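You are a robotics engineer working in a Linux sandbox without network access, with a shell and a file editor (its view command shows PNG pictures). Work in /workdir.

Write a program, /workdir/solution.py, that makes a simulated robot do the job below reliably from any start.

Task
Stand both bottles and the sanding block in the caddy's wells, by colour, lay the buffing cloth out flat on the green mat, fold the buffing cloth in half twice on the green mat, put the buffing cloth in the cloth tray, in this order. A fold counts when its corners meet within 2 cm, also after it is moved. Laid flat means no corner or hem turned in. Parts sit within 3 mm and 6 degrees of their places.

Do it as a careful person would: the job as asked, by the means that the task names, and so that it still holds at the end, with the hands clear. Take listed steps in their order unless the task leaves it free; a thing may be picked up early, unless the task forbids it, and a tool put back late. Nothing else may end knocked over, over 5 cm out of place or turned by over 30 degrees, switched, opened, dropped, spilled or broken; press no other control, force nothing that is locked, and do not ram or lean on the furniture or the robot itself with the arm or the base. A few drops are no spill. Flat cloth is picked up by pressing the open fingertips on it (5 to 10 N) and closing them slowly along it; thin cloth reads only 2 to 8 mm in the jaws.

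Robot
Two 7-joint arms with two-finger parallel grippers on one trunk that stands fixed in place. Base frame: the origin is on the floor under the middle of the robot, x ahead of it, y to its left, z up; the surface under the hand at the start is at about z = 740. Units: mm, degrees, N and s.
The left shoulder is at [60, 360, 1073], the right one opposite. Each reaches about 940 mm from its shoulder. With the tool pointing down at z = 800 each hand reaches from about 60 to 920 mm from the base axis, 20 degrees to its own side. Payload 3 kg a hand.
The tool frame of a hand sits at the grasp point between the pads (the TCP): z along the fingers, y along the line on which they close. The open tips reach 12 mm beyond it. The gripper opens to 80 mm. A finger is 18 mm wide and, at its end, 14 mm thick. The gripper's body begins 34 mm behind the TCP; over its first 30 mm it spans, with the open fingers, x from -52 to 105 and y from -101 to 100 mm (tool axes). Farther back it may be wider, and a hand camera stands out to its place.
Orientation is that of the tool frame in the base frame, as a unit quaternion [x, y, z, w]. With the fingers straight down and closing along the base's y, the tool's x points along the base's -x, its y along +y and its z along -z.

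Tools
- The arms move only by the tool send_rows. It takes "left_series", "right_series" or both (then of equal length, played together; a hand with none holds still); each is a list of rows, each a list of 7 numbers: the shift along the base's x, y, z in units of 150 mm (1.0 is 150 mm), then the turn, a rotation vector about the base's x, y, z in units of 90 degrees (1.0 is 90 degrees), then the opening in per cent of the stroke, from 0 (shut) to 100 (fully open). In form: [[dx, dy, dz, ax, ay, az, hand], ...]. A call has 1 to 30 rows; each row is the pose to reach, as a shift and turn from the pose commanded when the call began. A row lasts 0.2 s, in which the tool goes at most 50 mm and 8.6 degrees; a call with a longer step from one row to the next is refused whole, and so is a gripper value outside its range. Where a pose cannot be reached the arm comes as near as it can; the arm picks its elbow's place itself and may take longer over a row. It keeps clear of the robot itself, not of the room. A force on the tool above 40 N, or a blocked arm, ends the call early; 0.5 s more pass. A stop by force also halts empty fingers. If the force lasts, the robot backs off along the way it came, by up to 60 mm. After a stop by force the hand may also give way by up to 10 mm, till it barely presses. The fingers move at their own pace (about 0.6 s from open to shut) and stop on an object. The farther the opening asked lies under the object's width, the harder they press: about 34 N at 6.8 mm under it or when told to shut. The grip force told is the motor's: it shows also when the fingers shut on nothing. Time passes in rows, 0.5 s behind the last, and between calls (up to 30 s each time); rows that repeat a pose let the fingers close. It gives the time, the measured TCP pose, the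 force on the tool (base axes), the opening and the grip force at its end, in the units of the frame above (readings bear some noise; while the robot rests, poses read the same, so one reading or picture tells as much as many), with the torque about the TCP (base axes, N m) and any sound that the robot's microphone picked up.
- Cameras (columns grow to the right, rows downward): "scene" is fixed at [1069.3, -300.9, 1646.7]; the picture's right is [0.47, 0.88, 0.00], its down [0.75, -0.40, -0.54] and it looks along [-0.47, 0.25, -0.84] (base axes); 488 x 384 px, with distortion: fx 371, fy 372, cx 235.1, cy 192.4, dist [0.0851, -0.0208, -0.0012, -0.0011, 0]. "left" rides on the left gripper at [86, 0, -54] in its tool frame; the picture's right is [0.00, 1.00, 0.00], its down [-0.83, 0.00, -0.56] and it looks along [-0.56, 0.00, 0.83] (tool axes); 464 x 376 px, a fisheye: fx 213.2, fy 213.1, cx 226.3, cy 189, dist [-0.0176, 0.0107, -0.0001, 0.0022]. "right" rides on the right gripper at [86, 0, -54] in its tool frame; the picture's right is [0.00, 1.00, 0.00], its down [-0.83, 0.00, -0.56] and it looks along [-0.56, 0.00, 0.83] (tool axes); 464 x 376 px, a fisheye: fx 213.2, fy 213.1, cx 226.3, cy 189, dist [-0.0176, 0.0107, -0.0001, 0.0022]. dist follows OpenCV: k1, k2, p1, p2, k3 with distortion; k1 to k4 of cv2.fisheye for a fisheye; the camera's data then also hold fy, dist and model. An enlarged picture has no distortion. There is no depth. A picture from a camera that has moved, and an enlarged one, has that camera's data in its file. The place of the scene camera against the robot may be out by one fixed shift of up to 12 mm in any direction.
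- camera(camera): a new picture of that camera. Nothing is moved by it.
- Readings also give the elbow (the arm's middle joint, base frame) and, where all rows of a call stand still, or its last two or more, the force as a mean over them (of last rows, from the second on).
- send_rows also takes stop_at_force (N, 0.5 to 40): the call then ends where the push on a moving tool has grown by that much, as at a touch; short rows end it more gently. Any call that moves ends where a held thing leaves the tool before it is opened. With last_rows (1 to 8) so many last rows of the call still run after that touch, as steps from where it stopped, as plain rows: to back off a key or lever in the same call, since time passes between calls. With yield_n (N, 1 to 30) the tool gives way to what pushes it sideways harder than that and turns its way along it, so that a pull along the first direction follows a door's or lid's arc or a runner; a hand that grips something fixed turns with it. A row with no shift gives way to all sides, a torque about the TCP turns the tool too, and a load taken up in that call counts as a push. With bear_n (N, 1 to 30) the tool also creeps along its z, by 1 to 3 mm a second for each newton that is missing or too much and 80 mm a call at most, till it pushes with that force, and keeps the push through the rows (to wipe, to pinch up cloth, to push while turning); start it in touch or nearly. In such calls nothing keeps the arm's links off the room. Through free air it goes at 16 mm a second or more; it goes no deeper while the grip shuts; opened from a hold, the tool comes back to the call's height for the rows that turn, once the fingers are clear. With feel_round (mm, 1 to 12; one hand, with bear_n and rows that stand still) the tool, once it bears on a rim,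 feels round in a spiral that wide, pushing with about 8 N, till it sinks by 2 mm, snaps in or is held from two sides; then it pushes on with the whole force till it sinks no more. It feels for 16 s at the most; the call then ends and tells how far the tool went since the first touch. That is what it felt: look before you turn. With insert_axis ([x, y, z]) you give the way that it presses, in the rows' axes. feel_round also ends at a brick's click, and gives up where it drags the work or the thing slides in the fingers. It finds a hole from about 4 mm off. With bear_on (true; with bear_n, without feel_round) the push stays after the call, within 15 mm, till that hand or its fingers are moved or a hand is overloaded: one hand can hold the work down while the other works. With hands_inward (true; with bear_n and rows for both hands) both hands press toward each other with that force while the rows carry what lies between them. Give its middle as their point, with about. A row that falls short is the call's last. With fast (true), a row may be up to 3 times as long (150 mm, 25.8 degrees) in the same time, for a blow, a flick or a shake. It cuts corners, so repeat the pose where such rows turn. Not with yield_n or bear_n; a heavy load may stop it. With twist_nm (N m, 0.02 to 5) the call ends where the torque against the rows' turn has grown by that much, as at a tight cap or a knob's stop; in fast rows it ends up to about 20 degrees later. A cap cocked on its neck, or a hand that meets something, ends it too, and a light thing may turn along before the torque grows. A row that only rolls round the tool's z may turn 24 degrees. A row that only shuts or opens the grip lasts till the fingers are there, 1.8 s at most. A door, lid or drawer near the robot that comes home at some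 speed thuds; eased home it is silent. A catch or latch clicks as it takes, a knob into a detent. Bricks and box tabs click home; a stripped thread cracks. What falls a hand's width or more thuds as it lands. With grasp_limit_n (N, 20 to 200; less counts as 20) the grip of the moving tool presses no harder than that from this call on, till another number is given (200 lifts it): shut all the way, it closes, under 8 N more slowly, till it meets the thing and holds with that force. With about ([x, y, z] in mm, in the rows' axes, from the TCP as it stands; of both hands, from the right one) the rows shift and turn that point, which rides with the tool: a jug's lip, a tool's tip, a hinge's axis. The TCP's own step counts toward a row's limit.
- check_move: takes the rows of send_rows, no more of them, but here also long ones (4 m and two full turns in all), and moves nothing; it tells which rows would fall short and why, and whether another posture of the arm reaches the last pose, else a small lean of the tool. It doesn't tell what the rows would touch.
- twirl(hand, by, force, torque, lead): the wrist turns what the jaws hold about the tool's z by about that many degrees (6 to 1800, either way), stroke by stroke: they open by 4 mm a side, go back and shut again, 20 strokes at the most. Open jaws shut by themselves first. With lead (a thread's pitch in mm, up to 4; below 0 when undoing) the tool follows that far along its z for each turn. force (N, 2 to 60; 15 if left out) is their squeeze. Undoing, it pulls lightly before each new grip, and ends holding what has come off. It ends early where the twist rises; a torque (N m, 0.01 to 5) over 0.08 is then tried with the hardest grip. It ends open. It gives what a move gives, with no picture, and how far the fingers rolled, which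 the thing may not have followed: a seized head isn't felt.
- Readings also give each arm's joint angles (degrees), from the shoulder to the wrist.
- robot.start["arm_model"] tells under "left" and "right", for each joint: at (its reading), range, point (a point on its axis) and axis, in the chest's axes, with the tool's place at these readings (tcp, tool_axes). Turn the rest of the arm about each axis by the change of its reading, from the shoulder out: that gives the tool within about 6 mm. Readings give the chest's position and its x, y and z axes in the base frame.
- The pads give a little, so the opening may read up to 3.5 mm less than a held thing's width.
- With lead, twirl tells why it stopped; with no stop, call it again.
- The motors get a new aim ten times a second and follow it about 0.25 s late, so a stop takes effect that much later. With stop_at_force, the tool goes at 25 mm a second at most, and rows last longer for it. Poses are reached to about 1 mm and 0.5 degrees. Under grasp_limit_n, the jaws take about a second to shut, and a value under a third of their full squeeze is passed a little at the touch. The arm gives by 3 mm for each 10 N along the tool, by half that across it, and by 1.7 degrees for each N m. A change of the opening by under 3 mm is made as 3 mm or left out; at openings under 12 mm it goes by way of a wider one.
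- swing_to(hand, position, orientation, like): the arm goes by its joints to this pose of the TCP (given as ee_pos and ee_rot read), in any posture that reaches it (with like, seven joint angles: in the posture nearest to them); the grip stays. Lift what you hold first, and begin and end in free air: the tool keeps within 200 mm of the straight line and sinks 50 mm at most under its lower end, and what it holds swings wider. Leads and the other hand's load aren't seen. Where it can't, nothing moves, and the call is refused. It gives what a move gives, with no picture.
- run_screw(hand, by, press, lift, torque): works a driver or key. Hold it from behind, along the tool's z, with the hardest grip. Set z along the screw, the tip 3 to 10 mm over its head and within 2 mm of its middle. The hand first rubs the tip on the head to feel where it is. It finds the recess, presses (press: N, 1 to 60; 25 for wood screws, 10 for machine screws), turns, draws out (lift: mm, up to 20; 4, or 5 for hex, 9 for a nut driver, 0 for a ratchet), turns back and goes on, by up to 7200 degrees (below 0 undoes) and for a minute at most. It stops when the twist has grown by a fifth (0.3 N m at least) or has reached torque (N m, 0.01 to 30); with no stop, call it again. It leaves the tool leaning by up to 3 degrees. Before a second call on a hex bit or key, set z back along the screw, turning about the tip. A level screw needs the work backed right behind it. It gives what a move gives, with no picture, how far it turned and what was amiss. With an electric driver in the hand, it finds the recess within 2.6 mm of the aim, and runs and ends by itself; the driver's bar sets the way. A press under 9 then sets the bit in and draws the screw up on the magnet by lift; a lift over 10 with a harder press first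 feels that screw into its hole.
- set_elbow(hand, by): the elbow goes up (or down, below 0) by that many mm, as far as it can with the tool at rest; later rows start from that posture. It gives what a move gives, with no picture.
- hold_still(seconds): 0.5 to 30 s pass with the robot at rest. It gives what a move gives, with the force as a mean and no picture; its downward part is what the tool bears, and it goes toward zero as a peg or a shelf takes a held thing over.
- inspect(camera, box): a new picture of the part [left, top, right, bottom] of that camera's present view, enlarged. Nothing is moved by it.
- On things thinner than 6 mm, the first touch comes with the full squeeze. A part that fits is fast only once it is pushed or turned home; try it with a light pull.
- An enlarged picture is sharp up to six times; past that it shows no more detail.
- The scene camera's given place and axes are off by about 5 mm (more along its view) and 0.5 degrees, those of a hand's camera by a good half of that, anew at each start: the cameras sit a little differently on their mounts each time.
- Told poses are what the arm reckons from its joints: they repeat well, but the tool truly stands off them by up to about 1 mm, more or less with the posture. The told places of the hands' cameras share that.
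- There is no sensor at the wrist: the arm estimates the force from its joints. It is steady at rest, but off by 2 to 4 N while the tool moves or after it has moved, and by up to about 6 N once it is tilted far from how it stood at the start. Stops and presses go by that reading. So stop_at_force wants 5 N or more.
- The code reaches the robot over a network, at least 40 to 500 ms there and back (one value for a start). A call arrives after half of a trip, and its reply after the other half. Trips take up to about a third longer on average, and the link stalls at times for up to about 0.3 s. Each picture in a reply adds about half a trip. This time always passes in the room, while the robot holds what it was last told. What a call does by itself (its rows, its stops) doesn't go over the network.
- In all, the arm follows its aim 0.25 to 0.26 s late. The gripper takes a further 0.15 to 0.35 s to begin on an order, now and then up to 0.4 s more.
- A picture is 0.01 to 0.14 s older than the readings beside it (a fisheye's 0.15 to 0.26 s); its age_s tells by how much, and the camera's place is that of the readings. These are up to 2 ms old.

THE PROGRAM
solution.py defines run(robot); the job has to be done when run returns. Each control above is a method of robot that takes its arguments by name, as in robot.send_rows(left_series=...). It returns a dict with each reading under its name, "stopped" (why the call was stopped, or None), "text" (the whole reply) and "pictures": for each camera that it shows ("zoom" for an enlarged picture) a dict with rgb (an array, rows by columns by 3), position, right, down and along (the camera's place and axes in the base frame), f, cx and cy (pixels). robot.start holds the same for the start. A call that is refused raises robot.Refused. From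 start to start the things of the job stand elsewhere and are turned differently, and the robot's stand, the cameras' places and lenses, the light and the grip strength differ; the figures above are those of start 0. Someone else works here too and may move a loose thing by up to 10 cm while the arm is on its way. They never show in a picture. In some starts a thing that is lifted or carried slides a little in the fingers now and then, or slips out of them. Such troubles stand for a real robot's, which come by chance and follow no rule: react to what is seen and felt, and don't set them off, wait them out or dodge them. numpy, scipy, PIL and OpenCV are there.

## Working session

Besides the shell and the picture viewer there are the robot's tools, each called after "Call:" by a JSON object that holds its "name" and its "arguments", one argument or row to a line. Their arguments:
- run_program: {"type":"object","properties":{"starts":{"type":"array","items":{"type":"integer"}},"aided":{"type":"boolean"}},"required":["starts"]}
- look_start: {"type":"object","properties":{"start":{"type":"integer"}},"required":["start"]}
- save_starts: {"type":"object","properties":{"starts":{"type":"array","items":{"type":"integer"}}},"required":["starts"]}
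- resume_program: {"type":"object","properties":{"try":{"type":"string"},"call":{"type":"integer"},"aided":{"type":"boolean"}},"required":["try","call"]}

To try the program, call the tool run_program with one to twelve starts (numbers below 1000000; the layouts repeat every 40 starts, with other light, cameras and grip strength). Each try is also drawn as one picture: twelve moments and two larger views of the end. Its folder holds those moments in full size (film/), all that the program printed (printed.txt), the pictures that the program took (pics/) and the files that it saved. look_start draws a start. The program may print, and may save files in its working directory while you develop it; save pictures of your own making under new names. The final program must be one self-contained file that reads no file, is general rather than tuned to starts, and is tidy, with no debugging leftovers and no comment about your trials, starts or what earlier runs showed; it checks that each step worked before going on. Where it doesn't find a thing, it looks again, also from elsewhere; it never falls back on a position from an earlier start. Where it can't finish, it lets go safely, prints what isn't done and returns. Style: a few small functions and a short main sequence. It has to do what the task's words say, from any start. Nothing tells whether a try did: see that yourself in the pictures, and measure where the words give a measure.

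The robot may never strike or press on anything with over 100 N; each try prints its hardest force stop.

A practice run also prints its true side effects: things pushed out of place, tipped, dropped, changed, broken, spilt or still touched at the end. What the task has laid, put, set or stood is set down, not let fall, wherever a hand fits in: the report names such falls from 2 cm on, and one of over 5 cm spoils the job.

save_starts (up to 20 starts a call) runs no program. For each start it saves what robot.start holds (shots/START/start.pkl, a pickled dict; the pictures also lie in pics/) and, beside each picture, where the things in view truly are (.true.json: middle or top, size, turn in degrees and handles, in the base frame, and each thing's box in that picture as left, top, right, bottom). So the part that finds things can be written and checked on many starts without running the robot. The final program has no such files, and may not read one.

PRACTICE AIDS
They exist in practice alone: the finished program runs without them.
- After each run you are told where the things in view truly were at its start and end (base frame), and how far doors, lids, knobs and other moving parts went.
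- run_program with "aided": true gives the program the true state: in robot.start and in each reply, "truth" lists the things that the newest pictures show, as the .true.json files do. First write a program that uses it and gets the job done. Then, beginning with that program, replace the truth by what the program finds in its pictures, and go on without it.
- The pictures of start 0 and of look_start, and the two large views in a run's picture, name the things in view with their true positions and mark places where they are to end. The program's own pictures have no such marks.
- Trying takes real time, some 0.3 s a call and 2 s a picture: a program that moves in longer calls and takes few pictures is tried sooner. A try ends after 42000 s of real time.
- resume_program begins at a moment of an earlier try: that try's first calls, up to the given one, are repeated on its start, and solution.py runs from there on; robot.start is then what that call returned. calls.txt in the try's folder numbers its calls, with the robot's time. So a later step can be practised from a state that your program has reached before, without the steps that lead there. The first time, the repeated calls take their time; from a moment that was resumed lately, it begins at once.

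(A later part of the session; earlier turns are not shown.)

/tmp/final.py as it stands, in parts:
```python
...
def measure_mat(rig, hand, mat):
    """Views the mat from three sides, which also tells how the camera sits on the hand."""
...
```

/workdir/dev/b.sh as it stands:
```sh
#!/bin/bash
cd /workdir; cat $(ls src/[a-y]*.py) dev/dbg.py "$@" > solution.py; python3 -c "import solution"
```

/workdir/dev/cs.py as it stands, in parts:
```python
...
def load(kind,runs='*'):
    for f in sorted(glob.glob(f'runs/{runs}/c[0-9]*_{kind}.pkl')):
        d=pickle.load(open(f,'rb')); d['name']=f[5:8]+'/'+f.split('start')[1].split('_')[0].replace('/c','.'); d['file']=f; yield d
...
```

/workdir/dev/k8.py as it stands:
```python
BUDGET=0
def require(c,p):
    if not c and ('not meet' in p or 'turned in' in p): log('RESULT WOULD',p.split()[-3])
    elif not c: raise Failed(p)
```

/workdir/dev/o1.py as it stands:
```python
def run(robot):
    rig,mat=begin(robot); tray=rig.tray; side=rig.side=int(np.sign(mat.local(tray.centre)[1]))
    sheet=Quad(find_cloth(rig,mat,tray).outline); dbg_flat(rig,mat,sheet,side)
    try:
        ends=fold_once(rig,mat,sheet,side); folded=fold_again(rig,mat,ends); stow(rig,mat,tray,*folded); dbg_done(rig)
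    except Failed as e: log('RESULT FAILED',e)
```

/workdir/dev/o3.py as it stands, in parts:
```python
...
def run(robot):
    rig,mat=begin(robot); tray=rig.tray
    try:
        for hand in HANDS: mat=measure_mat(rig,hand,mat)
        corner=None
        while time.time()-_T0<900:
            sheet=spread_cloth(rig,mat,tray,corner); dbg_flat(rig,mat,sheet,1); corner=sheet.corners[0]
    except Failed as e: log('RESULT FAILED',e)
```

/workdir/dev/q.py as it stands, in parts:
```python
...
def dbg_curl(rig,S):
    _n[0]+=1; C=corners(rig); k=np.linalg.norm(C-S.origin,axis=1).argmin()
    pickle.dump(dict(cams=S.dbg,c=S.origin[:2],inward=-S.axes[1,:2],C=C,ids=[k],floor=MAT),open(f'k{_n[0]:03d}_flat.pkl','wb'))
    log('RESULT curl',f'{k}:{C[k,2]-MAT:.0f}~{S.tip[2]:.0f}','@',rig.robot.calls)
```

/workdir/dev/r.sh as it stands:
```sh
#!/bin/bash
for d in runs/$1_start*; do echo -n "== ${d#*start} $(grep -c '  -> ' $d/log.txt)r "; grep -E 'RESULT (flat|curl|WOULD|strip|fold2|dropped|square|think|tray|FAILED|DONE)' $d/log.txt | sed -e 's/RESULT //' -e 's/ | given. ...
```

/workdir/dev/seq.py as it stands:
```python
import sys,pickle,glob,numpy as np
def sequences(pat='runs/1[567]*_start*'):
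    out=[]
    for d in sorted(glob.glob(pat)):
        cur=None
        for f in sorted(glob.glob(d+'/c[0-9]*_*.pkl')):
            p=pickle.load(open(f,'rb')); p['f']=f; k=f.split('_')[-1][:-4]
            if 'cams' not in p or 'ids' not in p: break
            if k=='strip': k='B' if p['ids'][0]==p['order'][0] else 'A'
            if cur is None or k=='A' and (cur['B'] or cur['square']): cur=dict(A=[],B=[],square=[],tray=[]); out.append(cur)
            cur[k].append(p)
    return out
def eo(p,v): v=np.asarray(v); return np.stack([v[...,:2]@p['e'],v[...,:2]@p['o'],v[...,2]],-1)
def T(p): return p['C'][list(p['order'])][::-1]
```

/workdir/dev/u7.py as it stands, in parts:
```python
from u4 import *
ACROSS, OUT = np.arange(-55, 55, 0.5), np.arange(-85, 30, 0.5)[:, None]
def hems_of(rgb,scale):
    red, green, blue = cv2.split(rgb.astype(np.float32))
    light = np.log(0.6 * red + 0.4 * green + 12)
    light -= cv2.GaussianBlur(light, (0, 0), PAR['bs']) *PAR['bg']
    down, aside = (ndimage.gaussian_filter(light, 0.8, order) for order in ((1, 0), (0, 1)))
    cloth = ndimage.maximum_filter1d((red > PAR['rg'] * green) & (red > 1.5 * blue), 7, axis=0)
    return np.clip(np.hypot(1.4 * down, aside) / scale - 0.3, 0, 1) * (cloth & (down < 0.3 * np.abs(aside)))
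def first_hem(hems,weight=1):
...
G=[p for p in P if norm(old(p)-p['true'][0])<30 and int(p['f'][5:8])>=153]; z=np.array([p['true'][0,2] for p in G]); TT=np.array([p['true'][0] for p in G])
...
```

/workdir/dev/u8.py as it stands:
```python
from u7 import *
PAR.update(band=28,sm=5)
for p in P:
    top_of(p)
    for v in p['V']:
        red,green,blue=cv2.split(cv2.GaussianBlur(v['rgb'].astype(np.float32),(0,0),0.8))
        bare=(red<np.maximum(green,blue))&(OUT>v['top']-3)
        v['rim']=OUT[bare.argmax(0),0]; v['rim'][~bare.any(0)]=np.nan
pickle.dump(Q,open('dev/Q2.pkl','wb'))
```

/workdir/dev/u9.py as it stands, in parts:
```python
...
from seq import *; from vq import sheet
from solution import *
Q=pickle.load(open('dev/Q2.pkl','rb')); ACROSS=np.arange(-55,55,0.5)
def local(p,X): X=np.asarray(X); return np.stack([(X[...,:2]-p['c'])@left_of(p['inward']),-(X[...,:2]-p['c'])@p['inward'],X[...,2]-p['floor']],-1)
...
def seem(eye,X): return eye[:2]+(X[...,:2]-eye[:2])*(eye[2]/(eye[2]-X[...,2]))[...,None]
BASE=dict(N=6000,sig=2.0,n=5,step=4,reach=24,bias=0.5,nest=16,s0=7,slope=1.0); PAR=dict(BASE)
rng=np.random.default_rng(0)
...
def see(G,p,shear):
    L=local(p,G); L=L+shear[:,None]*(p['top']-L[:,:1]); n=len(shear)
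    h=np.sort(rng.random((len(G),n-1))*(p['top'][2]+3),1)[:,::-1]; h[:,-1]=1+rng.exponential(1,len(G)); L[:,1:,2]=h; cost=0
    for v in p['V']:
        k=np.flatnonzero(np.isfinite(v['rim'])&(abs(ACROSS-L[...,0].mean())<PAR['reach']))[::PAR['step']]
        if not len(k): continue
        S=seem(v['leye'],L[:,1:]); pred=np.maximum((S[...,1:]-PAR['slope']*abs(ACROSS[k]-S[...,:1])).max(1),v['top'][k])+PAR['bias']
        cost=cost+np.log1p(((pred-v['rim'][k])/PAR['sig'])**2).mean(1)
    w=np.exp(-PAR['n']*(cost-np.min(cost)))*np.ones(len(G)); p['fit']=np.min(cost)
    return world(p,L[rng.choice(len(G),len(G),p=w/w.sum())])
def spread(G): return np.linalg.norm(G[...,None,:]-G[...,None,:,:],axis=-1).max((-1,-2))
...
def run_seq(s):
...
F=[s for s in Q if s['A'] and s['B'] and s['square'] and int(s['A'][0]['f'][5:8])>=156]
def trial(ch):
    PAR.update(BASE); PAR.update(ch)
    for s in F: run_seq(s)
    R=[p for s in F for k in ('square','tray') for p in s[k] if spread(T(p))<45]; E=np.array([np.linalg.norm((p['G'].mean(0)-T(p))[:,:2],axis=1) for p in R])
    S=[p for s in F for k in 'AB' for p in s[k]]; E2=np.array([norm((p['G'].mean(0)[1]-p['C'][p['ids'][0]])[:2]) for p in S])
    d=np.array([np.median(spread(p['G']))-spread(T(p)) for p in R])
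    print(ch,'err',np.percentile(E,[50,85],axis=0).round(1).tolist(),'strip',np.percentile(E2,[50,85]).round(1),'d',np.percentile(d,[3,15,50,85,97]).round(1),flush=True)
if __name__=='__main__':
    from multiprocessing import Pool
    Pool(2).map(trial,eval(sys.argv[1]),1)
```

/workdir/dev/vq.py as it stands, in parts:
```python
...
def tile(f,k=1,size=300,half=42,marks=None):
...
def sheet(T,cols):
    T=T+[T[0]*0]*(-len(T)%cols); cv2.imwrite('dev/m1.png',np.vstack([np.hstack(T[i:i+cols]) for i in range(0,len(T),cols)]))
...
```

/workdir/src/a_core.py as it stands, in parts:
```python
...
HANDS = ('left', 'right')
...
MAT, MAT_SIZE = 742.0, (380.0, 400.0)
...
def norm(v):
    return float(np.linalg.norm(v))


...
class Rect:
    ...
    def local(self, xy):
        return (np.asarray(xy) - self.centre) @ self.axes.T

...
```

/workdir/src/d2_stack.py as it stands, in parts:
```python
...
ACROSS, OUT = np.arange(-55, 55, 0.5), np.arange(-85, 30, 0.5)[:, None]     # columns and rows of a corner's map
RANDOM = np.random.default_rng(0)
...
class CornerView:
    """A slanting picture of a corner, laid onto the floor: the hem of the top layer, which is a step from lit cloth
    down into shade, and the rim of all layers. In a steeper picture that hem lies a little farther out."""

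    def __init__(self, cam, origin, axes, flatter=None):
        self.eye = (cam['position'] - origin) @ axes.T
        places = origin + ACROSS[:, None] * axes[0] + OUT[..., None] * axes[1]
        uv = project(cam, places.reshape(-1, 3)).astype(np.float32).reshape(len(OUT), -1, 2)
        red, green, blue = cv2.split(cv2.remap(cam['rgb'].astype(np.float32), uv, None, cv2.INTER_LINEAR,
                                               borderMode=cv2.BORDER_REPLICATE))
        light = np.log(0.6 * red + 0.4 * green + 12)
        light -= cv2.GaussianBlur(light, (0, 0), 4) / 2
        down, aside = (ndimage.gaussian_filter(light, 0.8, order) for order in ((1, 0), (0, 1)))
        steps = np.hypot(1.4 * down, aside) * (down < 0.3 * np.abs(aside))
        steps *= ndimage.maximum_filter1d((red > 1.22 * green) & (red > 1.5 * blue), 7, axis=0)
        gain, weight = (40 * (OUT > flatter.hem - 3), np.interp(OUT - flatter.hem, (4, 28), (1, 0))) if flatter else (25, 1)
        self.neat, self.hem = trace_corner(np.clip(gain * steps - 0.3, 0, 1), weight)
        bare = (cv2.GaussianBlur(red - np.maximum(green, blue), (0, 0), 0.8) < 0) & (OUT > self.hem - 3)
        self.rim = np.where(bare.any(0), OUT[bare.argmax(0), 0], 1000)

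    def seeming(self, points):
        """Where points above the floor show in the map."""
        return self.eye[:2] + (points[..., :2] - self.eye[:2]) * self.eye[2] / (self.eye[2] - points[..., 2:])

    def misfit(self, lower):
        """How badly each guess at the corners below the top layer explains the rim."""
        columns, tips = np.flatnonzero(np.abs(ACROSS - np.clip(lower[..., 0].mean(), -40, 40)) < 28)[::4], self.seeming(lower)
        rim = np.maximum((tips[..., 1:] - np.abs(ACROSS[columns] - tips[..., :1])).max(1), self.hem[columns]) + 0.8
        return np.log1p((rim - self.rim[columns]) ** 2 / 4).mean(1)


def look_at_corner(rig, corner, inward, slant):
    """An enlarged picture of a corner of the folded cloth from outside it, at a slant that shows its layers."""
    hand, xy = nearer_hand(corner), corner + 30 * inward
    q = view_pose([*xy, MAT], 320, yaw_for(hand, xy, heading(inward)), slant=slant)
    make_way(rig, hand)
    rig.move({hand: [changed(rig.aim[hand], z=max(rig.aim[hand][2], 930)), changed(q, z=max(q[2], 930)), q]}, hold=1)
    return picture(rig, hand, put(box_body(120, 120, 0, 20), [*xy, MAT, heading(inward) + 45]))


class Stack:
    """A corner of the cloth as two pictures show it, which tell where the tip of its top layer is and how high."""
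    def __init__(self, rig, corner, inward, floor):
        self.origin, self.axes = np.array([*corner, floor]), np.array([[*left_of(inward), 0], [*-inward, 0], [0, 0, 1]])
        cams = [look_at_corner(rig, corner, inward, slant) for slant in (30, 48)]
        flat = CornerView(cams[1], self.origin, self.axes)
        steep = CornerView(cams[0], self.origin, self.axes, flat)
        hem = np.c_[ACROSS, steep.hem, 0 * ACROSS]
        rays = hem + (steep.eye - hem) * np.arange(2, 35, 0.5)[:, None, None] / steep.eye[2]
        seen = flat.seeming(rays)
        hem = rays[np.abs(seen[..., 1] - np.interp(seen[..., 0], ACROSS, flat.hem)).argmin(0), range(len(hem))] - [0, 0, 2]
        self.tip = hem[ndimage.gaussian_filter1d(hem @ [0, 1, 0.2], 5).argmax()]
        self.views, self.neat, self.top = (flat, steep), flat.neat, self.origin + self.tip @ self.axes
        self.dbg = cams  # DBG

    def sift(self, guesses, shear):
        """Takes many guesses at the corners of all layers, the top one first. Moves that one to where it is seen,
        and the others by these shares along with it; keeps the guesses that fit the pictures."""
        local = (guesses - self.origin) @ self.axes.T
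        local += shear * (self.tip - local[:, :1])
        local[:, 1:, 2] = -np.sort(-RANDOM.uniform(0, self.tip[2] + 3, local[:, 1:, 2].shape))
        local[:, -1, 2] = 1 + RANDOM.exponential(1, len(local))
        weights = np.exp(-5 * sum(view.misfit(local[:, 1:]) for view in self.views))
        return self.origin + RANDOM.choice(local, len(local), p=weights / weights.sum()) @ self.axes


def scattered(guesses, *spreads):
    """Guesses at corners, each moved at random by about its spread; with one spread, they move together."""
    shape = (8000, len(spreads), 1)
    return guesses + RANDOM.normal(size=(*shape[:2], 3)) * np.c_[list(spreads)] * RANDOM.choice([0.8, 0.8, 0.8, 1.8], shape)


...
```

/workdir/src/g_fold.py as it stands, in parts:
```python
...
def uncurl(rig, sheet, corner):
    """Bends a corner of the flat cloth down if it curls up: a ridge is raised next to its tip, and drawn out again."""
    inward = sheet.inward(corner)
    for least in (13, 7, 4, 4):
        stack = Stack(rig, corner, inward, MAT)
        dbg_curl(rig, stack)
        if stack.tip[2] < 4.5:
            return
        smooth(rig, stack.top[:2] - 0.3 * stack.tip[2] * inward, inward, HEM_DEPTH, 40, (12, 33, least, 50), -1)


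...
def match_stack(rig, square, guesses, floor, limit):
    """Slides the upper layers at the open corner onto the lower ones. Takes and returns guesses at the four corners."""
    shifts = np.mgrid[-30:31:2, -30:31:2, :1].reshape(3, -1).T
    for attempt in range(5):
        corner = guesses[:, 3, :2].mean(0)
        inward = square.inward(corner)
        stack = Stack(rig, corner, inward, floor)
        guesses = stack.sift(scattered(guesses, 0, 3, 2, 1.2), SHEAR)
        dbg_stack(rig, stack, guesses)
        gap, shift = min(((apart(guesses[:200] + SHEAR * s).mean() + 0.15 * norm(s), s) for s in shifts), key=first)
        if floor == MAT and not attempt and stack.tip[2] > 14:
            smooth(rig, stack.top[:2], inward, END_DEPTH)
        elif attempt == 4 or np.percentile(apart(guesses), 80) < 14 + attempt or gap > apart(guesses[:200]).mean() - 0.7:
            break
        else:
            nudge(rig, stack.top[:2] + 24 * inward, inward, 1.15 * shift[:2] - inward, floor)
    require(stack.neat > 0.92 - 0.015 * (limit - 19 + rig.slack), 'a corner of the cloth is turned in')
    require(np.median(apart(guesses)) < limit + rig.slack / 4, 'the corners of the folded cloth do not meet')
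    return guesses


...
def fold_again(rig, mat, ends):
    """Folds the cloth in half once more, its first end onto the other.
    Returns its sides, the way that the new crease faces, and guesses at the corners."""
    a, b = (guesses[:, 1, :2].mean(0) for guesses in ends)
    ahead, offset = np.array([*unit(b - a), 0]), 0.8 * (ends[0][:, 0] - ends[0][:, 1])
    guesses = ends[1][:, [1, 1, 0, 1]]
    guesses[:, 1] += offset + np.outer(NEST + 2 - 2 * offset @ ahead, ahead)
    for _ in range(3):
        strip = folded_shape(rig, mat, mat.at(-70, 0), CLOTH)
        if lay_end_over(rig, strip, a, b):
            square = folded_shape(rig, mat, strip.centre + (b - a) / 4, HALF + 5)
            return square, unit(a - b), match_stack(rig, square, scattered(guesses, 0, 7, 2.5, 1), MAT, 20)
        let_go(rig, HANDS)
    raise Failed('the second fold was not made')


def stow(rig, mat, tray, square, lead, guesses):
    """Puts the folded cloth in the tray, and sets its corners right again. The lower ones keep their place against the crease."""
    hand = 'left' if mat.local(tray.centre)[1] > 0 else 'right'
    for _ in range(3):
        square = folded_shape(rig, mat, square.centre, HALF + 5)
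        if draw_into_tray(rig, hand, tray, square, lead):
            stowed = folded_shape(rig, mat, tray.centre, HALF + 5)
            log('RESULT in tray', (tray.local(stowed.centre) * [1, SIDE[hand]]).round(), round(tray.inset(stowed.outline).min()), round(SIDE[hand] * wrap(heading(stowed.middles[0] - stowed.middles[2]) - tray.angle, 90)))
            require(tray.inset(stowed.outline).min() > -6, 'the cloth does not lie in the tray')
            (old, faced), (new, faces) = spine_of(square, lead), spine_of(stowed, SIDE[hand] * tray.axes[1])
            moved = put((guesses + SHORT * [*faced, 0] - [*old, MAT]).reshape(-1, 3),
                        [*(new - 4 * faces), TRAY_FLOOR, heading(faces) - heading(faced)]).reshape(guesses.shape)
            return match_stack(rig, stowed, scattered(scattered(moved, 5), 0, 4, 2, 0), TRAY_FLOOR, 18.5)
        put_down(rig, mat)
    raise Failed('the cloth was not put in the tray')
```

```bash
cd /workdir; dev/r.sh 178; cat src/c2_parts.py
```

```text
== 0 0r F0.96;1:2~6;1:1~6;1:1~4;1:3~5;2:1~7;2:1~6;2:2~6;2:1~4;3:1~3;0:1~2;B -1,-10,0;A 6,3,-2;B -1,-1,2;A 8,5,-4;A 8,4,-4;f 2.1 3.0 30;SQ -1,-1,2 4,-11,9 -3,-18,9 =18/21~21 n90 et7;SQ -1,-1,2 5,-10,7 -1,-7,9 =11/13~18 es10 eh7;T -1,-3,2 5,-23,9 -3,-25,10 =25/27~28 n90 es8 eh8;T -0,-2,1 5,-19,7 -6,1,12 =23/23~13 es17;DONE (23, 23);


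# ---------------------------------------------------------------- filling the caddy

PLAY = 22.0             # by which the open fingers are wider than a part
SLIDE = 21.0            # room under a carried part, which may slide in the fingers


def holding(hand, shape, place, yaw, tilt, depth):
    """The pose that holds a part at a place; the fingers tilt about the line on which they close."""
    width = shape.size[1 if shape.round or abs(wrap(yaw - place[3], 180)) < 45 else 0]
    return pose(place, place[2] + shape.top - depth, yaw_for(hand, place, yaw), tilt * way(yaw), width + PLAY)


def easiest(hand, poses, obstacles):
    return min(((awkwardness(hand, q, obstacles), q) for q in poses), key=lambda e: e[0])


def best_grasp(hand, part, seat, obstacles):
    """The cost and the two poses of the best way to take a part and to seat it."""
    shape, options = part.shape, []
    grips = [(range(0, 360, 15), d) for d in (28, 21)] if shape.round else [((0, 180), 9), ((90, 270), 9)]
    for tilt in (0, -12, 12, -24, 24, -36, 36, -45, -54):
        if options and min(o[0] for o in options) < abs(tilt) / 3:
            break
        for rank, (turns, depth) in enumerate(grips):
            (to_take, take), (to_give, give) = (
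                easiest(hand, [holding(hand, shape, p, p[3] + turn, tilt, depth) for turn in turns], obstacles)
                for p in (part.place, seat))
            options.append((to_take + to_give + abs(tilt) / 3 + 8 * rank, take, give))
    return min(options, key=lambda o: o[0])


def surroundings(part, parts, caddy, clutter, seated=()):
    """Points over all that stands round a part, with some of the others thought of as seated."""
    others = [p for p in parts if p is not part]
    return np.vstack([clutter] + [put(p.sleeve[1::2], caddy) for p in others]
                     + [put(p.shape.skin, p.seat(caddy) if p in seated else p.place) for p in others])


def next_part(hand, parts, loose, caddy, clutter):
    """Picks the order that leaves the hand most room. Returns its first part with its cost and poses."""
    orders = [[(p, frozenset(order[:i])) for i, p in enumerate(order)] for order in itertools.permutations(loose)]
    plans = {(p, done): best_grasp(hand, p, p.seat(caddy), surroundings(p, parts, caddy, clutter, done))
             for p, done in set(itertools.chain(*orders))}
    order = min(orders, key=lambda steps: sum(plans[s][0] for s in steps))
    log('order', [(s[0].name, round(plans[s][0])) for s in order])
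    return (order[0][0], *plans[order[0]])


def grips(rig, hand, q):
    """Whether the fingers press on a thing as wide as the one that a pose was made for."""
    return abs(rig.opening(hand) + 1 - (q[6] - PLAY)) < 5 and rig.read[hand + '_gripper_force'] > 8


def take_part(rig, hand, part, q):
    """Hovers over a part, makes sure that it is still there, and grips it."""
    rig.move({hand: [changed(q, z=BENCH + 290), changed(q, z=BENCH + 180)]})
    if not rig.move({hand: [changed(q, z=BENCH + part.shape.top + 28)]}, hold=2, exact=True, stop_at_force=12):
        cam = picture(rig, hand)
        score, place = fit_part(cam, colour_mask(cam['rgb'], part.colour), part.shape, part.place)
        turn = 0 if part.shape.round else place[3] - part.place[3]
        log('hover', part.name, (place - part.place).round(1), round(score, 2), q.round())
        dbg_pic(rig, 'hover')
        q = changed(q, xy=put(q[:3] - part.place[:3], [*place[:3], turn])[:2], yaw=q[3] + turn,
                    lean=q[4:6] @ way(q[3]) * way(q[3] + turn))
        if (score > 0.5 and norm(place[:2] - part.place[:2]) < 14
                and not rig.move({hand: [q]}, step=20, exact=True, stop_at_force=10)):
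            rig.grip([hand], [q[6] - PLAY + 4, 0, 0])
            log('grip', rig.opening(hand), rig.read[hand + '_gripper_force'], rig.pos(hand))
            if grips(rig, hand, q):
                return True
            rig.grip([hand], [q[6]])
    rig.rise(hand, BENCH + 180)
    return False


def carry_way(shape, start, goal, vias, obstacles):
    """Poses that carry an upright part by way of some points, no higher than what is in the way calls for."""
    corners = np.array([start[:2], *vias, goal[:2]])
    run = np.r_[0, np.cumsum(np.linalg.norm(np.diff(corners, axis=0), axis=1))]
    tilt, foot = goal[4:6] @ way(goal[3]), min(start[2], goal[2])
    path, lifts, berth = [], [], np.linalg.norm(shape.body[:, :2], axis=1).max() + 12
    for t in np.linspace(0, 1, 3 + int(max(abs(goal[3] - start[3]) / 7, run[-1] / 22))):
        yaw = start[3] + t * (goal[3] - start[3])
        q = pose([np.interp(t * run[-1], run, c) for c in corners.T], foot, yaw, tilt * way(yaw), 0)
        lift = max([BENCH, *obstacles[np.linalg.norm(obstacles[:, :2] - q[:2], axis=1) < berth, 2]]) - BENCH + SLIDE
        while lift < 130 and clearance(changed(q, z=foot + lift, gap=goal[6] - PLAY), obstacles) < 9:
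            lift += 12
        path.append(q)
        lifts.append(min(lift, 150))
    lifts[0], lifts[-1] = max(lifts[0], start[2] - foot), max(lifts[-1], WELL_RIM - BENCH + SLIDE)
    return [changed(q, z=foot + lift) for q, lift in zip(path, ndimage.maximum_filter1d(lifts, 3))]


def lower_part(rig, hand, goal):
    """Lowers the held part till it stands, feeling for the hole if it meets a rim. Tells whether it went down."""
    def height():
        return rig.pos(hand)[2] - goal[2]

    if rig.move({hand: [changed(goal, z=goal[2] + 20 + SLIDE, gap=0)]}, step=20, exact=True) or not grips(rig, hand, goal):
        return False
    rig.move({hand: [changed(goal, z=goal[2] - 2, gap=0)]}, step=5, exact=True, stop_at_force=8)
    log('seat', (rig.pos(hand) - goal[:3]).round(1), rig.read[hand + '_ft_force'])
    for _ in range(2):
        if 3 < height() < 19 and grips(rig, hand, goal):
            rig.move({hand: [changed(rig.measured(hand, 0), z=goal[2] - 1)]}, step=3, exact=True, stop_at_force=10)
            log('pushed', (rig.pos(hand) - goal[:3]).round(1))
    if 13 < height() < 26 and grips(rig, hand, goal):
        rig.grip([hand], [0] * 3, bear_n=10, feel_round=6, insert_axis=[0, 0, -1])
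        log('felt', (rig.pos(hand) - goal[:3]).round(1))
    return height() <= 13


def release_part(rig, hand, q):
    rig.grip([hand], [min(max(rig.opening(hand), q[6] - PLAY - 3) + 16, 80)])
    rig.rise(hand, max(rig.pos(hand)[2], BENCH + 170))


def seat_part(rig, hand, part, take, give, beside, obstacles):
    """Takes a part into its well from the side. One that has slid in the fingers or will not go in is stood back on the bench."""
    if not take_part(rig, hand, part, take):
        return
    start, gate = rig.aim[hand], give[:2] + 75 * beside
    detour = 90 * left_of(unit(gate - start[:2]))
    path = min((carry_way(part.shape, start, give, vias, obstacles) for vias in
                ([], [gate], *([(start[:2] + gate) / 2 + k * detour, gate] for k in (-1, 1)))),
               key=lambda poses: sum(q[2] - start[2] + 10 for q in poses))
    stopped = rig.move({hand: path}, step=28, exact=True)
    log('carried', [int(q[2] - start[2]) for q in path], rig.opening(hand))
    if (stopped or not grips(rig, hand, give) or not lower_part(rig, hand, give)) and rig.opening(hand) > 15:
        reached = np.argmin([norm(q[:2] - rig.pos(hand)[:2]) for q in path])
        rig.move({hand: [changed(q, z=q[2] + SLIDE) for q in path[reached::-1]]}, step=28, exact=True)
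        rig.move({hand: [start]}, step=5, exact=True, stop_at_force=8)
    part.dropped |= not grips(rig, hand, give)
    release_part(rig, hand, give)


def stand_up(rig, hand, part, obstacles):
    """Takes a fallen part near its top, turns it upright and sets it down."""
    shape, place = part.shape, part.place
    reach = shape.size[0] / 2 - 9
    xy, low, high = place[:2] + reach * way(place[3]), max(shape.top / 2, shape.top - 9 - 20 * (len(shape.pieces) > 1)), shape.size[0] - 9
    spots = [xy] + [xy + 60 * way(a) for a in range(0, 360, 60)]
    options = []
    for flip, tilt in itertools.product((1, -1), (10, 20, 28, 36, 45)):
        yaw, gap = place[3] + 90 - 90 * flip, shape.size[1] + PLAY
        after = flip * min(90 - tilt, 62 if high < 50 else 80)
        take = pose(xy, BENCH + low, yaw_for(hand, xy, yaw), -flip * tilt * way(yaw), gap)
        cost, give = easiest(hand, [pose(s, BENCH + high + 1, yaw_for(hand, s, a), after * way(a), gap)
                                    for s in spots if np.linalg.norm(obstacles[:, :2] - s, axis=1).min() > 55 or s is xy
                                    for a in heading(flip * outward(hand, s)) + np.arange(-60, 61, 20)], obstacles)
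        options.append((cost + awkwardness(hand, take, obstacles) + 0.3 * abs(after) + 90 - tilt - abs(after), take, give))
    cost, take, give = min(options, key=lambda o: o[0])
    log('stand up', round(cost), take.round(), give.round())
    if cost < 300 and take_part(rig, hand, part, take):
        take = rig.aim[hand]
        tilts = np.linspace(take[4:6] @ way(take[3]), give[4:6] @ way(give[3]), 20)
        path = [changed(q, z=BENCH + 210, lean=t * way(q[3]), gap=0) for q, t in zip(np.linspace(take, give, 20), tilts)]
        if not rig.move({hand: path + [changed(give, z=give[2] + 70, gap=0)]}, exact=True):
            rig.move({hand: [changed(give, z=give[2] - 3, gap=0)]}, step=5, exact=True, stop_at_force=6)
        log('stood', rig.pos(hand) - give[:3])
        release_part(rig, hand, give)


def fill_caddy(rig, mat, tray):
    """Stands the three parts in their wells. Returns points all over the filled caddy."""
    side = -np.sign(mat.local(tray.centre)[1])
    hand, around = 'left' if side > 0 else 'right', mat.at(0, side * 310)
    parts = make_parts()
    loose, misses, calibrated = parts, 0, False
    for attempt in range(16):
        cam = look_over_parts(rig, hand, around, misses)
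        dbg_pic(rig, 'wide')
        caddy = spot_caddy(cam, parts, around)
        misses += 1
        if misses > 7:
            break
        if caddy is None:
            continue
        around = (mat.at(0, side * 330) + caddy[:2]) / 2
        if not calibrated:
            calibrated = calibrate(rig, hand, parts, caddy)
            cam = remounted(cam, rig.mount[hand])
        caddy, loose = check_caddy(rig, hand, parts, caddy)
        sleeves = np.vstack([put(p.sleeve[1::2], caddy) for p in parts])
        if not loose:
            return np.vstack([put(p.shape.skin, p.place) for p in parts] + [sleeves])
        if not all(spot_part(cam, p, caddy) for p in loose):
            continue
        misses, clutter = 0, spot_clutter(cam, caddy, mat)
        if parts[0] in loose and parts[0].dropped:
            find_block_top(rig, hand, parts[0])
        rig.settle(hand, ELBOW_IN)
        fallen, upright = ([p for p in loose if p.shape.fallen == state] for state in (True, False))
        part, cost, take, give = next_part(hand, parts, upright, caddy, clutter) if upright else [np.inf] * 4
        if fallen and cost > 100:
            part = fallen[attempt % len(fallen)]
        obstacles = np.vstack([surroundings(part, parts, caddy, clutter), sleeves])
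        if part.shape.fallen:
            stand_up(rig, hand, part, obstacles)
        else:
            seat_part(rig, hand, part, take, give, side * mat.axes[1], obstacles)
    raise Failed('not in the caddy: ' + ', '.join(p.name for p in loose))
```

```bash
cd /workdir; cat > dev/v4.py <<'E'
import sys;sys.path.insert(0,'dev');sys.path.insert(0,'.')
from seq import *; from vq import sheet,tile
import solution as S
def stack(p):
    cams=iter(p['cams']); S.look_at_corner=lambda *a:next(cams); return S.Stack(None,p['c'],p['inward'],p['floor'])
if __name__=='__main__':
    F=sorted(glob.glob(sys.argv[1]))
    for f in F:
        p=pickle.load(open(f,'rb')); s=stack(p); print(f[-14:],p['C'][p['ids'][0],2]-742,(s.top-p['C'][p['ids'][0]]).round(1),s.hem[30:200:14,2].round().astype(int))
E
python3 - <<'E'
import sys; sys.path.insert(0,'dev'); from ed import *
sub('src/d2_stack.py',"        self.dbg = cams","        self.hem = hem\n        self.dbg = cams")
E
dev/b.sh dev/q.py; python3 dev/v4.py 'runs/178_start0/k*.pkl'; python3 - <<'E'
import sys; sys.path.insert(0,'dev'); from vq import *
K=sorted(glob.glob('runs/178_start0/k*.pkl')); C=sorted(glob.glob('runs/178_start0/c*.pkl'))
sheet([tile(f,1,250) for f in K[4:8]+C[-5:]],5)
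E
```

```text
/k001_flat.pkl 2.0 [-2.2  0.8  4. ] [6 6 6 6 6 6 4 4 4 4 6 6 7]
/k002_flat.pkl 1.0 [-2.7  0.2  5.5] [6 7 8 6 5 6 4 4 4 4 4 6 6]
/k003_flat.pkl 1.0 [-2.4  1.7  3.5] [6 6 8 8 5 4 4 4 6 7 8 6 6]
/k004_flat.pkl 3.0 [-1.7  1.3  2.5] [ 8  9 10  8  5  5  5  5  5  5  6  8 10]
/k005_flat.pkl 1.0 [-11.3  -9.9   6. ] [16 18 18 18 17 10  6  8  6  6  6  6  6]
/k006_flat.pkl 1.0 [-18.6 -10.2   4.5] [16 17 18 18 18 16  0  4  6  4  4  4  4]
/k007_flat.pkl 2.0 [-1.4 -2.5  4. ] [6 6 9 8 9 6 6 6 5 6 6 6 6]
/k008_flat.pkl 1.0 [-2.2 -1.7  3.5] [6 8 6 6 6 5 4 4 4 4 4 4 4]
/k009_flat.pkl 1.0 [-0.5  2.3  2. ] [3 3 3 3 3 2 4 4 6 4 1 1 0]
/k010_flat.pkl 1.0 [0.7 0.6 0.5] [3 3 3 1 2 1 1 1 1 1 1 1 1]
```

View /workdir/dev/m1.png

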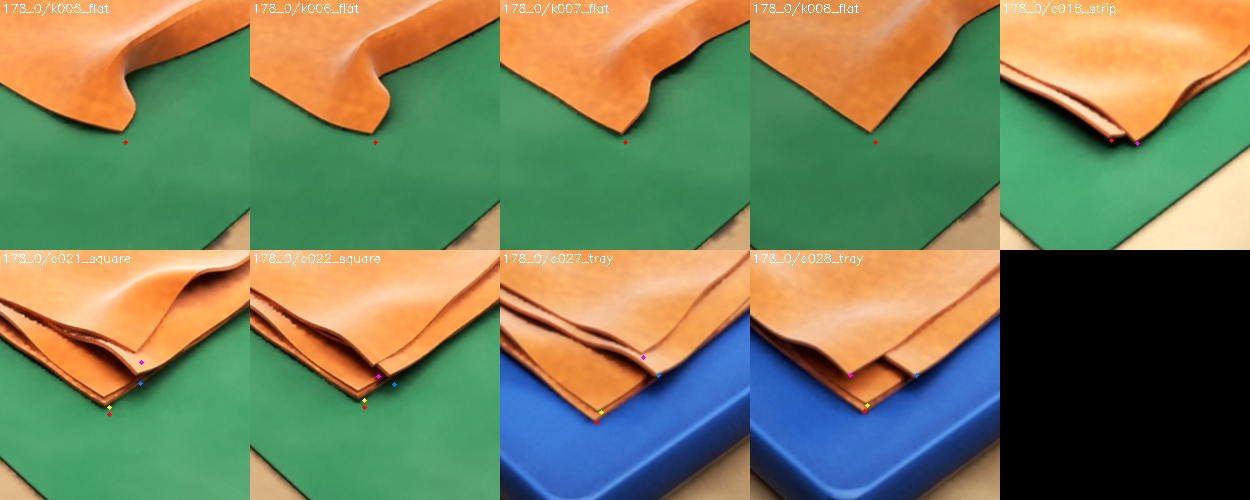

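```bash
cd /workdir; python3 - <<'E'
import sys; sys.path.insert(0,'dev'); from ed import *
sub('dev/u8.py',"        v['rim']=OUT","        v['steps']=hems_of(v['rgb'],0.4,0)*0.4\n        v['rim']=OUT")
sub('dev/u7.py',"def hems_of(rgb,scale):","def hems_of(rgb,scale,off=0.3):"); sub('dev/u7.py',"/ scale - 0.3,","/ scale - off,")
sub('dev/u7.py',"from u4 import *","from u4 import *\n_s=open('src_bak176/d2_stack.py').read(); exec(_s)")
sub('dev/u3.py',"from solution import *","from solution import *\nexec(open('src_bak176/d2_stack.py').read())")
sub('dev/u9.py',"L=L+shear[:,None]*(p['top']-L[:,:1])","L=L+(shear+PAR['rs']*shear*(1-shear)*rng.normal(size=G.shape[:2]))[...,None]*(p['top']-L[:,:1])")
sub('dev/u9.py',"    w=np.exp(","""        if PAR['wi'] and (v is p['V'][1] or PAR['both']):
            OUT=np.arange(-85,30,0.5)[:,None]; st=v['steps'][:,k]; pk=(st==ndimage.maximum_filter1d(st,5,axis=0))&(st>PAR['thr'])&(OUT>v['top'][k]+PAR['gap'])&(OUT<v['rim'][k]-1)
            lines=np.maximum(np.maximum.accumulate(S[...,1:]-abs(ACROSS[k]-S[...,:1]),axis=1)+PAR['b2'],v['top'][k])
            r,c=np.nonzero(pk); d=abs(lines[:,:,c]-OUT[r,0]).min(1); cost=cost+PAR['wi']*np.log1p(np.minimum(d,PAR['cap'])**2/PAR['sig2']**2).sum(1)/len(k)
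            pk|=(abs(OUT-v['top'][k])<0.5)|(abs(OUT-v['rim'][k])<0.5); D=ndimage.distance_transform_edt(~pk,(0.5,9))
            d=D[np.clip(2*lines+170,0,229).astype(int),np.arange(len(k))]; cost=cost+PAR['wp']*np.log1p(np.minimum(d[:,:-1],PAR['cap'])**2/PAR['sig2']**2).sum((1,2))/len(k)
    w=np.exp(""")
sub('dev/u9.py',"N=6000,sig=2.0,n=5,step=4,reach=24,bias=0.5,","N=8000,sig=2.0,n=5,step=4,reach=28,bias=0.8,rs=1,wi=1,wp=0.5,both=0,thr=0.03,gap=2,b2=-0.3,cap=6,sig2=2,")
E
python3 dev/u3.py; python3 dev/u8.py; time python3 dev/u9.py "[dict(wi=0,rs=0),dict(wi=0),{},dict(wp=0),dict(wp=1),dict(wi=0.01,wp=1),dict(both=1),dict(thr=0.05),dict(thr=0.02),dict(n=3),dict(wi=2,wp=1,n=3),dict(b2=0.7),dict(b2=-1.3),dict(N=30000)]"
```

```text
78 545
{'wi': 0, 'rs': 0} err [[2.2, 5.2, 4.3, 2.1], [6.3, 12.6, 8.5, 4.7]] strip [2.  3.9] d [-10.7  -5.7  -0.4   2.1   5.2]
{'wi': 0} err [[2.2, 6.2, 4.5, 2.0], [6.3, 14.8, 8.7, 4.5]] strip [2.  3.9] d [-10.1  -4.5  -0.2   2.9   7.5]
{'wp': 0} err [[2.2, 4.6, 4.4, 2.4], [6.3, 16.4, 10.6, 4.7]] strip [2.  4.5] d [-11.2  -5.7  -0.4   2.5  15.6]
{} err [[2.2, 5.4, 4.4, 2.2], [6.3, 16.6, 11.3, 5.0]] strip [2.  4.5] d [-11.2  -4.3   0.    4.   18.5]
{'wp': 1} err [[2.2, 8.0, 5.0, 2.3], [6.3, 25.1, 11.5, 5.1]] strip [2.  4.6] d [-9.6 -3.1  0.8  4.8 13. ]
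{'wi': 0.01, 'wp': 1} err [[2.2, 13.7, 4.8, 2.2], [6.3, 30.5, 12.3, 5.2]] strip [2.  3.8] d [-4.9 -1.5  2.6 10.3 18.3]
{'thr': 0.05} err [[2.2, 6.3, 4.6, 2.2], [6.3, 16.3, 12.4, 5.2]] strip [2.  4.5] d [-11.   -4.8   0.4   4.1  13.8]
{'both': 1} err [[2.2, 5.2, 4.1, 2.2], [6.3, 18.7, 14.8, 6.9]] strip [2. 4.] d [-11.5  -4.3   0.5   5.4  16.8]
{'thr': 0.02} err [[2.2, 6.8, 4.7, 2.2], [6.3, 20.1, 10.9, 5.7]] strip [2.1 4.5] d [-9.4 -3.9 -0.   3.5 13.7]
{'n': 3} err [[2.2, 6.0, 4.8, 2.4], [6.3, 16.2, 12.4, 5.2]] strip [2.1 4.2] d [-9.6 -4.3  0.1  3.   9.8]
{'wi': 2, 'wp': 1, 'n': 3} err [[2.2, 7.1, 4.7, 2.5], [6.3, 19.9, 14.8, 6.3]] strip [2.2 4.6] d [-11.1  -4.    0.4   5.6  13.5]
{'b2': 0.7} err [[2.2, 4.9, 4.4, 2.3], [6.3, 22.7, 13.2, 5.2]] strip [2.2 4.6] d [-11.2  -4.2   0.3   3.8  19.5]
{'b2': -1.3} err [[2.2, 9.3, 4.8, 2.3], [6.3, 23.9, 13.0, 5.5]] strip [2.  4.4] d [-9.1 -4.2  0.3  3.9 12.5]
{'N': 30000} err [[2.2, 5.2, 4.1, 2.1], [6.3, 17.3, 12.9, 4.8]] strip [2.  4.5] d [-11.   -3.9   0.1   3.1   7.4]
real	1m39.357s
user	2m36.953s
sys	0m4.935s
```

```bash
cd /workdir; python3 - <<'E'
import sys; sys.path.insert(0,'dev'); from ed import *
fn('dev/u9.py','trial','''def trial(ch):
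    PAR.update(BASE); PAR.update(ch); D=[];E=[]
    R=[p for s in F for k in ('square','tray') for p in s[k] if spread(T(p))<32 and p['sure'][1]>0.91]
    for rep in range(2):
        for s in F:
            if any(p is q for p in s['square']+s['tray'] for q in R): run_seq(s)
        D+=[(np.median(spread(p['G'])),spread(T(p))) for p in R]; E+=[np.linalg.norm((p['G'].mean(0)-T(p))[:,:2],axis=1) for p in R]
    b,t=np.array(D).T; print(ch,len(R),np.mean(E,0).round(1)[1:],'sd',(b-t).std().round(2),'mean',(b-t).mean().round(1),'FA/TA',[(int(((b<l)&(t>=20)).sum()),int(((b<l)&(t<20)).sum())) for l in (15,17,19)],(t<20).sum(),'last',b[-1].round(),flush=True)
''')
s=open('dev/u9.py').read()
if '__main__' not in s: s+='''if __name__=='__main__':
    from multiprocessing import Pool
    Pool(2).map(trial,eval(sys.argv[1]),1)
'''
open('dev/u9.py','w').write(s.replace('wi=1,wp=0.5','wi=1,wp=0').replace('gap=2','gap=3'))
E
time python3 dev/u9.py "[dict(wi=0,rs=0),dict(wi=0),{},dict(rs=0.5),dict(wi=0.5),dict(wi=2),dict(wp=0.2),dict(both=1),dict(thr=0.06),dict(thr=0.1),dict(n=3),dict(n=8),dict(b2=0.7),dict(sig2=3.5,wi=2,cap=10),dict(reach=20),dict(sig=1.3,n=4)]"
```

```text
{'wi': 0, 'rs': 0} 59 [6.3 3.9 2.3] sd 3.08 mean 0.5 FA/TA [(2, 32), (7, 48), (12, 67)] 82 last 18.0
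{'wi': 0} 59 [7.7 3.8 2.2] sd 6.44 mean 1.6 FA/TA [(2, 27), (6, 49), (12, 60)] 82 last 57.0
{'rs': 0.5} 59 [5.1 4.1 2.5] sd 3.03 mean -0.4 FA/TA [(3, 40), (6, 55), (16, 67)] 82 last 17.0
{} 59 [5.3 4.  2.3] sd 3.3 mean -0.4 FA/TA [(3, 38), (11, 55), (20, 63)] 82 last 18.0
{'wi': 0.5} 59 [5.5 3.8 2.1] sd 3.09 mean -0.2 FA/TA [(3, 37), (9, 52), (16, 65)] 82 last 18.0
{'wi': 2} 59 [5.6 4.1 2.3] sd 3.69 mean -0.3 FA/TA [(2, 38), (9, 53), (20, 60)] 82 last 18.0
{'wp': 0.2} 59 [5.2 3.8 2.2] sd 3.21 mean 0.1 FA/TA [(2, 35), (7, 54), (17, 61)] 82 last 18.0
{'both': 1} 59 [5.2 4.2 2.2] sd 3.4 mean -0.6 FA/TA [(4, 36), (11, 57), (22, 66)] 82 last 17.0
{'thr': 0.06} 59 [5.3 4.  2.3] sd 3.77 mean -0.1 FA/TA [(3, 39), (11, 54), (22, 60)] 82 last 19.0
{'thr': 0.1} 59 [5.3 3.8 2.2] sd 3.8 mean 0.0 FA/TA [(4, 40), (11, 52), (20, 59)] 82 last 19.0
{'n': 3} 59 [5.4 3.8 2.3] sd 3.61 mean -0.1 FA/TA [(3, 33), (11, 50), (20, 62)] 82 last 17.0
{'n': 8} 59 [5.1 4.7 2.6] sd 4.24 mean 0.1 FA/TA [(2, 40), (8, 55), (17, 62)] 82 last 17.0
{'b2': 0.7} 59 [5.4 4.  2.2] sd 3.32 mean -0.3 FA/TA [(3, 37), (10, 54), (20, 64)] 82 last 17.0
{'sig2': 3.5, 'wi': 2, 'cap': 10} 59 [5.2 4.4 2.3] sd 3.18 mean -0.2 FA/TA [(2, 38), (8, 54), (18, 65)] 82 last 18.0
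{'reach': 20} 59 [6.1 3.7 2.2] sd 5.74 mean 0.2 FA/TA [(3, 37), (14, 51), (22, 62)] 82 last 44.0
{'sig': 1.3, 'n': 4} 59 [5.2 3.4 2.2] sd 3.78 mean -0.2 FA/TA [(4, 37), (11, 53), (22, 61)] 82 last 18.0
real	1m2.565s
user	1m54.739s
sys	0m3.670s
```

```bash
cd /workdir; python3 - <<'E'
import sys; sys.path.insert(0,'dev'); from ed import *
d='src/d2_stack.py'
sub(d,"        self.rim = np.where(bare.any(0), OUT[bare.argmax(0), 0], 1000)\n","""        self.rim = np.where(bare.any(0), OUT[bare.argmax(0), 0], 1000)
        self.between = (steps == ndimage.maximum_filter1d(steps, 5, axis=0)) & (steps > 0.03) & (OUT > self.hem + 3) & (OUT < self.rim - 1)
""")
sub(d,"down into shade, and the rim of all layers. In a steeper picture that hem lies a little farther out.","down into shade, the rim of all layers, and the hems between. In a steeper picture the top hem lies farther out.")
s=open(d).read(); i=s.index('        """How badly each guess'); j=s.index('def look_at_corner')
s=s[:i]+'''        """How badly each guess at the corners below the top layer explains the rim and the hems within it."""
        k, tips = np.flatnonzero(np.abs(ACROSS - np.clip(lower[..., 0].mean(), -40, 40)) < 28)[::4], self.seeming(lower)
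        edges = np.maximum(np.maximum.accumulate(tips[..., 1:] - np.abs(ACROSS[k] - tips[..., :1]), axis=1), self.hem[k])
        rows, columns = np.nonzero(self.between[:, k])
        misses = np.c_[edges[:, -1] + 0.8 - self.rim[k], np.abs(edges[..., columns] - OUT[rows, 0]).min(1).clip(0, 6)]
        return np.log1p(misses ** 2 / 4).sum(1) / len(k)


'''+s[j:]
open(d,'w').write(s)
sub(d,"        local += shear * (self.tip","        local += RANDOM.normal(shear, shear * (1 - shear) / 2, (*local.shape[:2], 1)) * (self.tip")
sub(d,"        self.hem = hem\n","        self.curl = self.tip[2] - np.percentile(hem[np.abs(ACROSS - self.tip[0]) < 35, 2], 20)\n")
g='src/g_fold.py'
sub(g,"if stack.tip[2] < 4.5:","if stack.curl < 3:"); sub(g,"TRAY_FLOOR, 18.5)","TRAY_FLOOR, 16.5)"); sub(g,"MAT, 20)","MAT, 19.5)"); sub(g,"0.92 - 0.015 * (limit - 19 + rig.slack)","0.92 - 0.008 * (limit - 16.5 + rig.slack)")
sub('dev/q.py',"~{S.tip[2]:.0f}","~{S.curl:.0f}"); sub('dev/q.py',"{C[k,2]-MAT:.0f}","{C[k,2]-743:.0f}")
sub('dev/o1.py',"    sheet=Quad","    for hand in HANDS: mat=measure_mat(rig,hand,mat)\n    sheet=Quad")
E
dev/b.sh dev/q.py dev/k8.py; python3 - <<'E'
import sys; sys.path.insert(0,'dev'); from v4 import *
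p=pickle.load(open('runs/178_start0/c028_tray.pkl','rb')); s=stack(p); G=s.sift(S.scattered(T(p),0,6,3,3),S.SHEAR); print((G.mean(0)-T(p)).round(),s.curl)
E
```

```text
[[ 2.  1. -2.]
 [-0.  2.  1.]
 [-0.  0.  3.]
 [-0.  0. -0.]] 4.0
```

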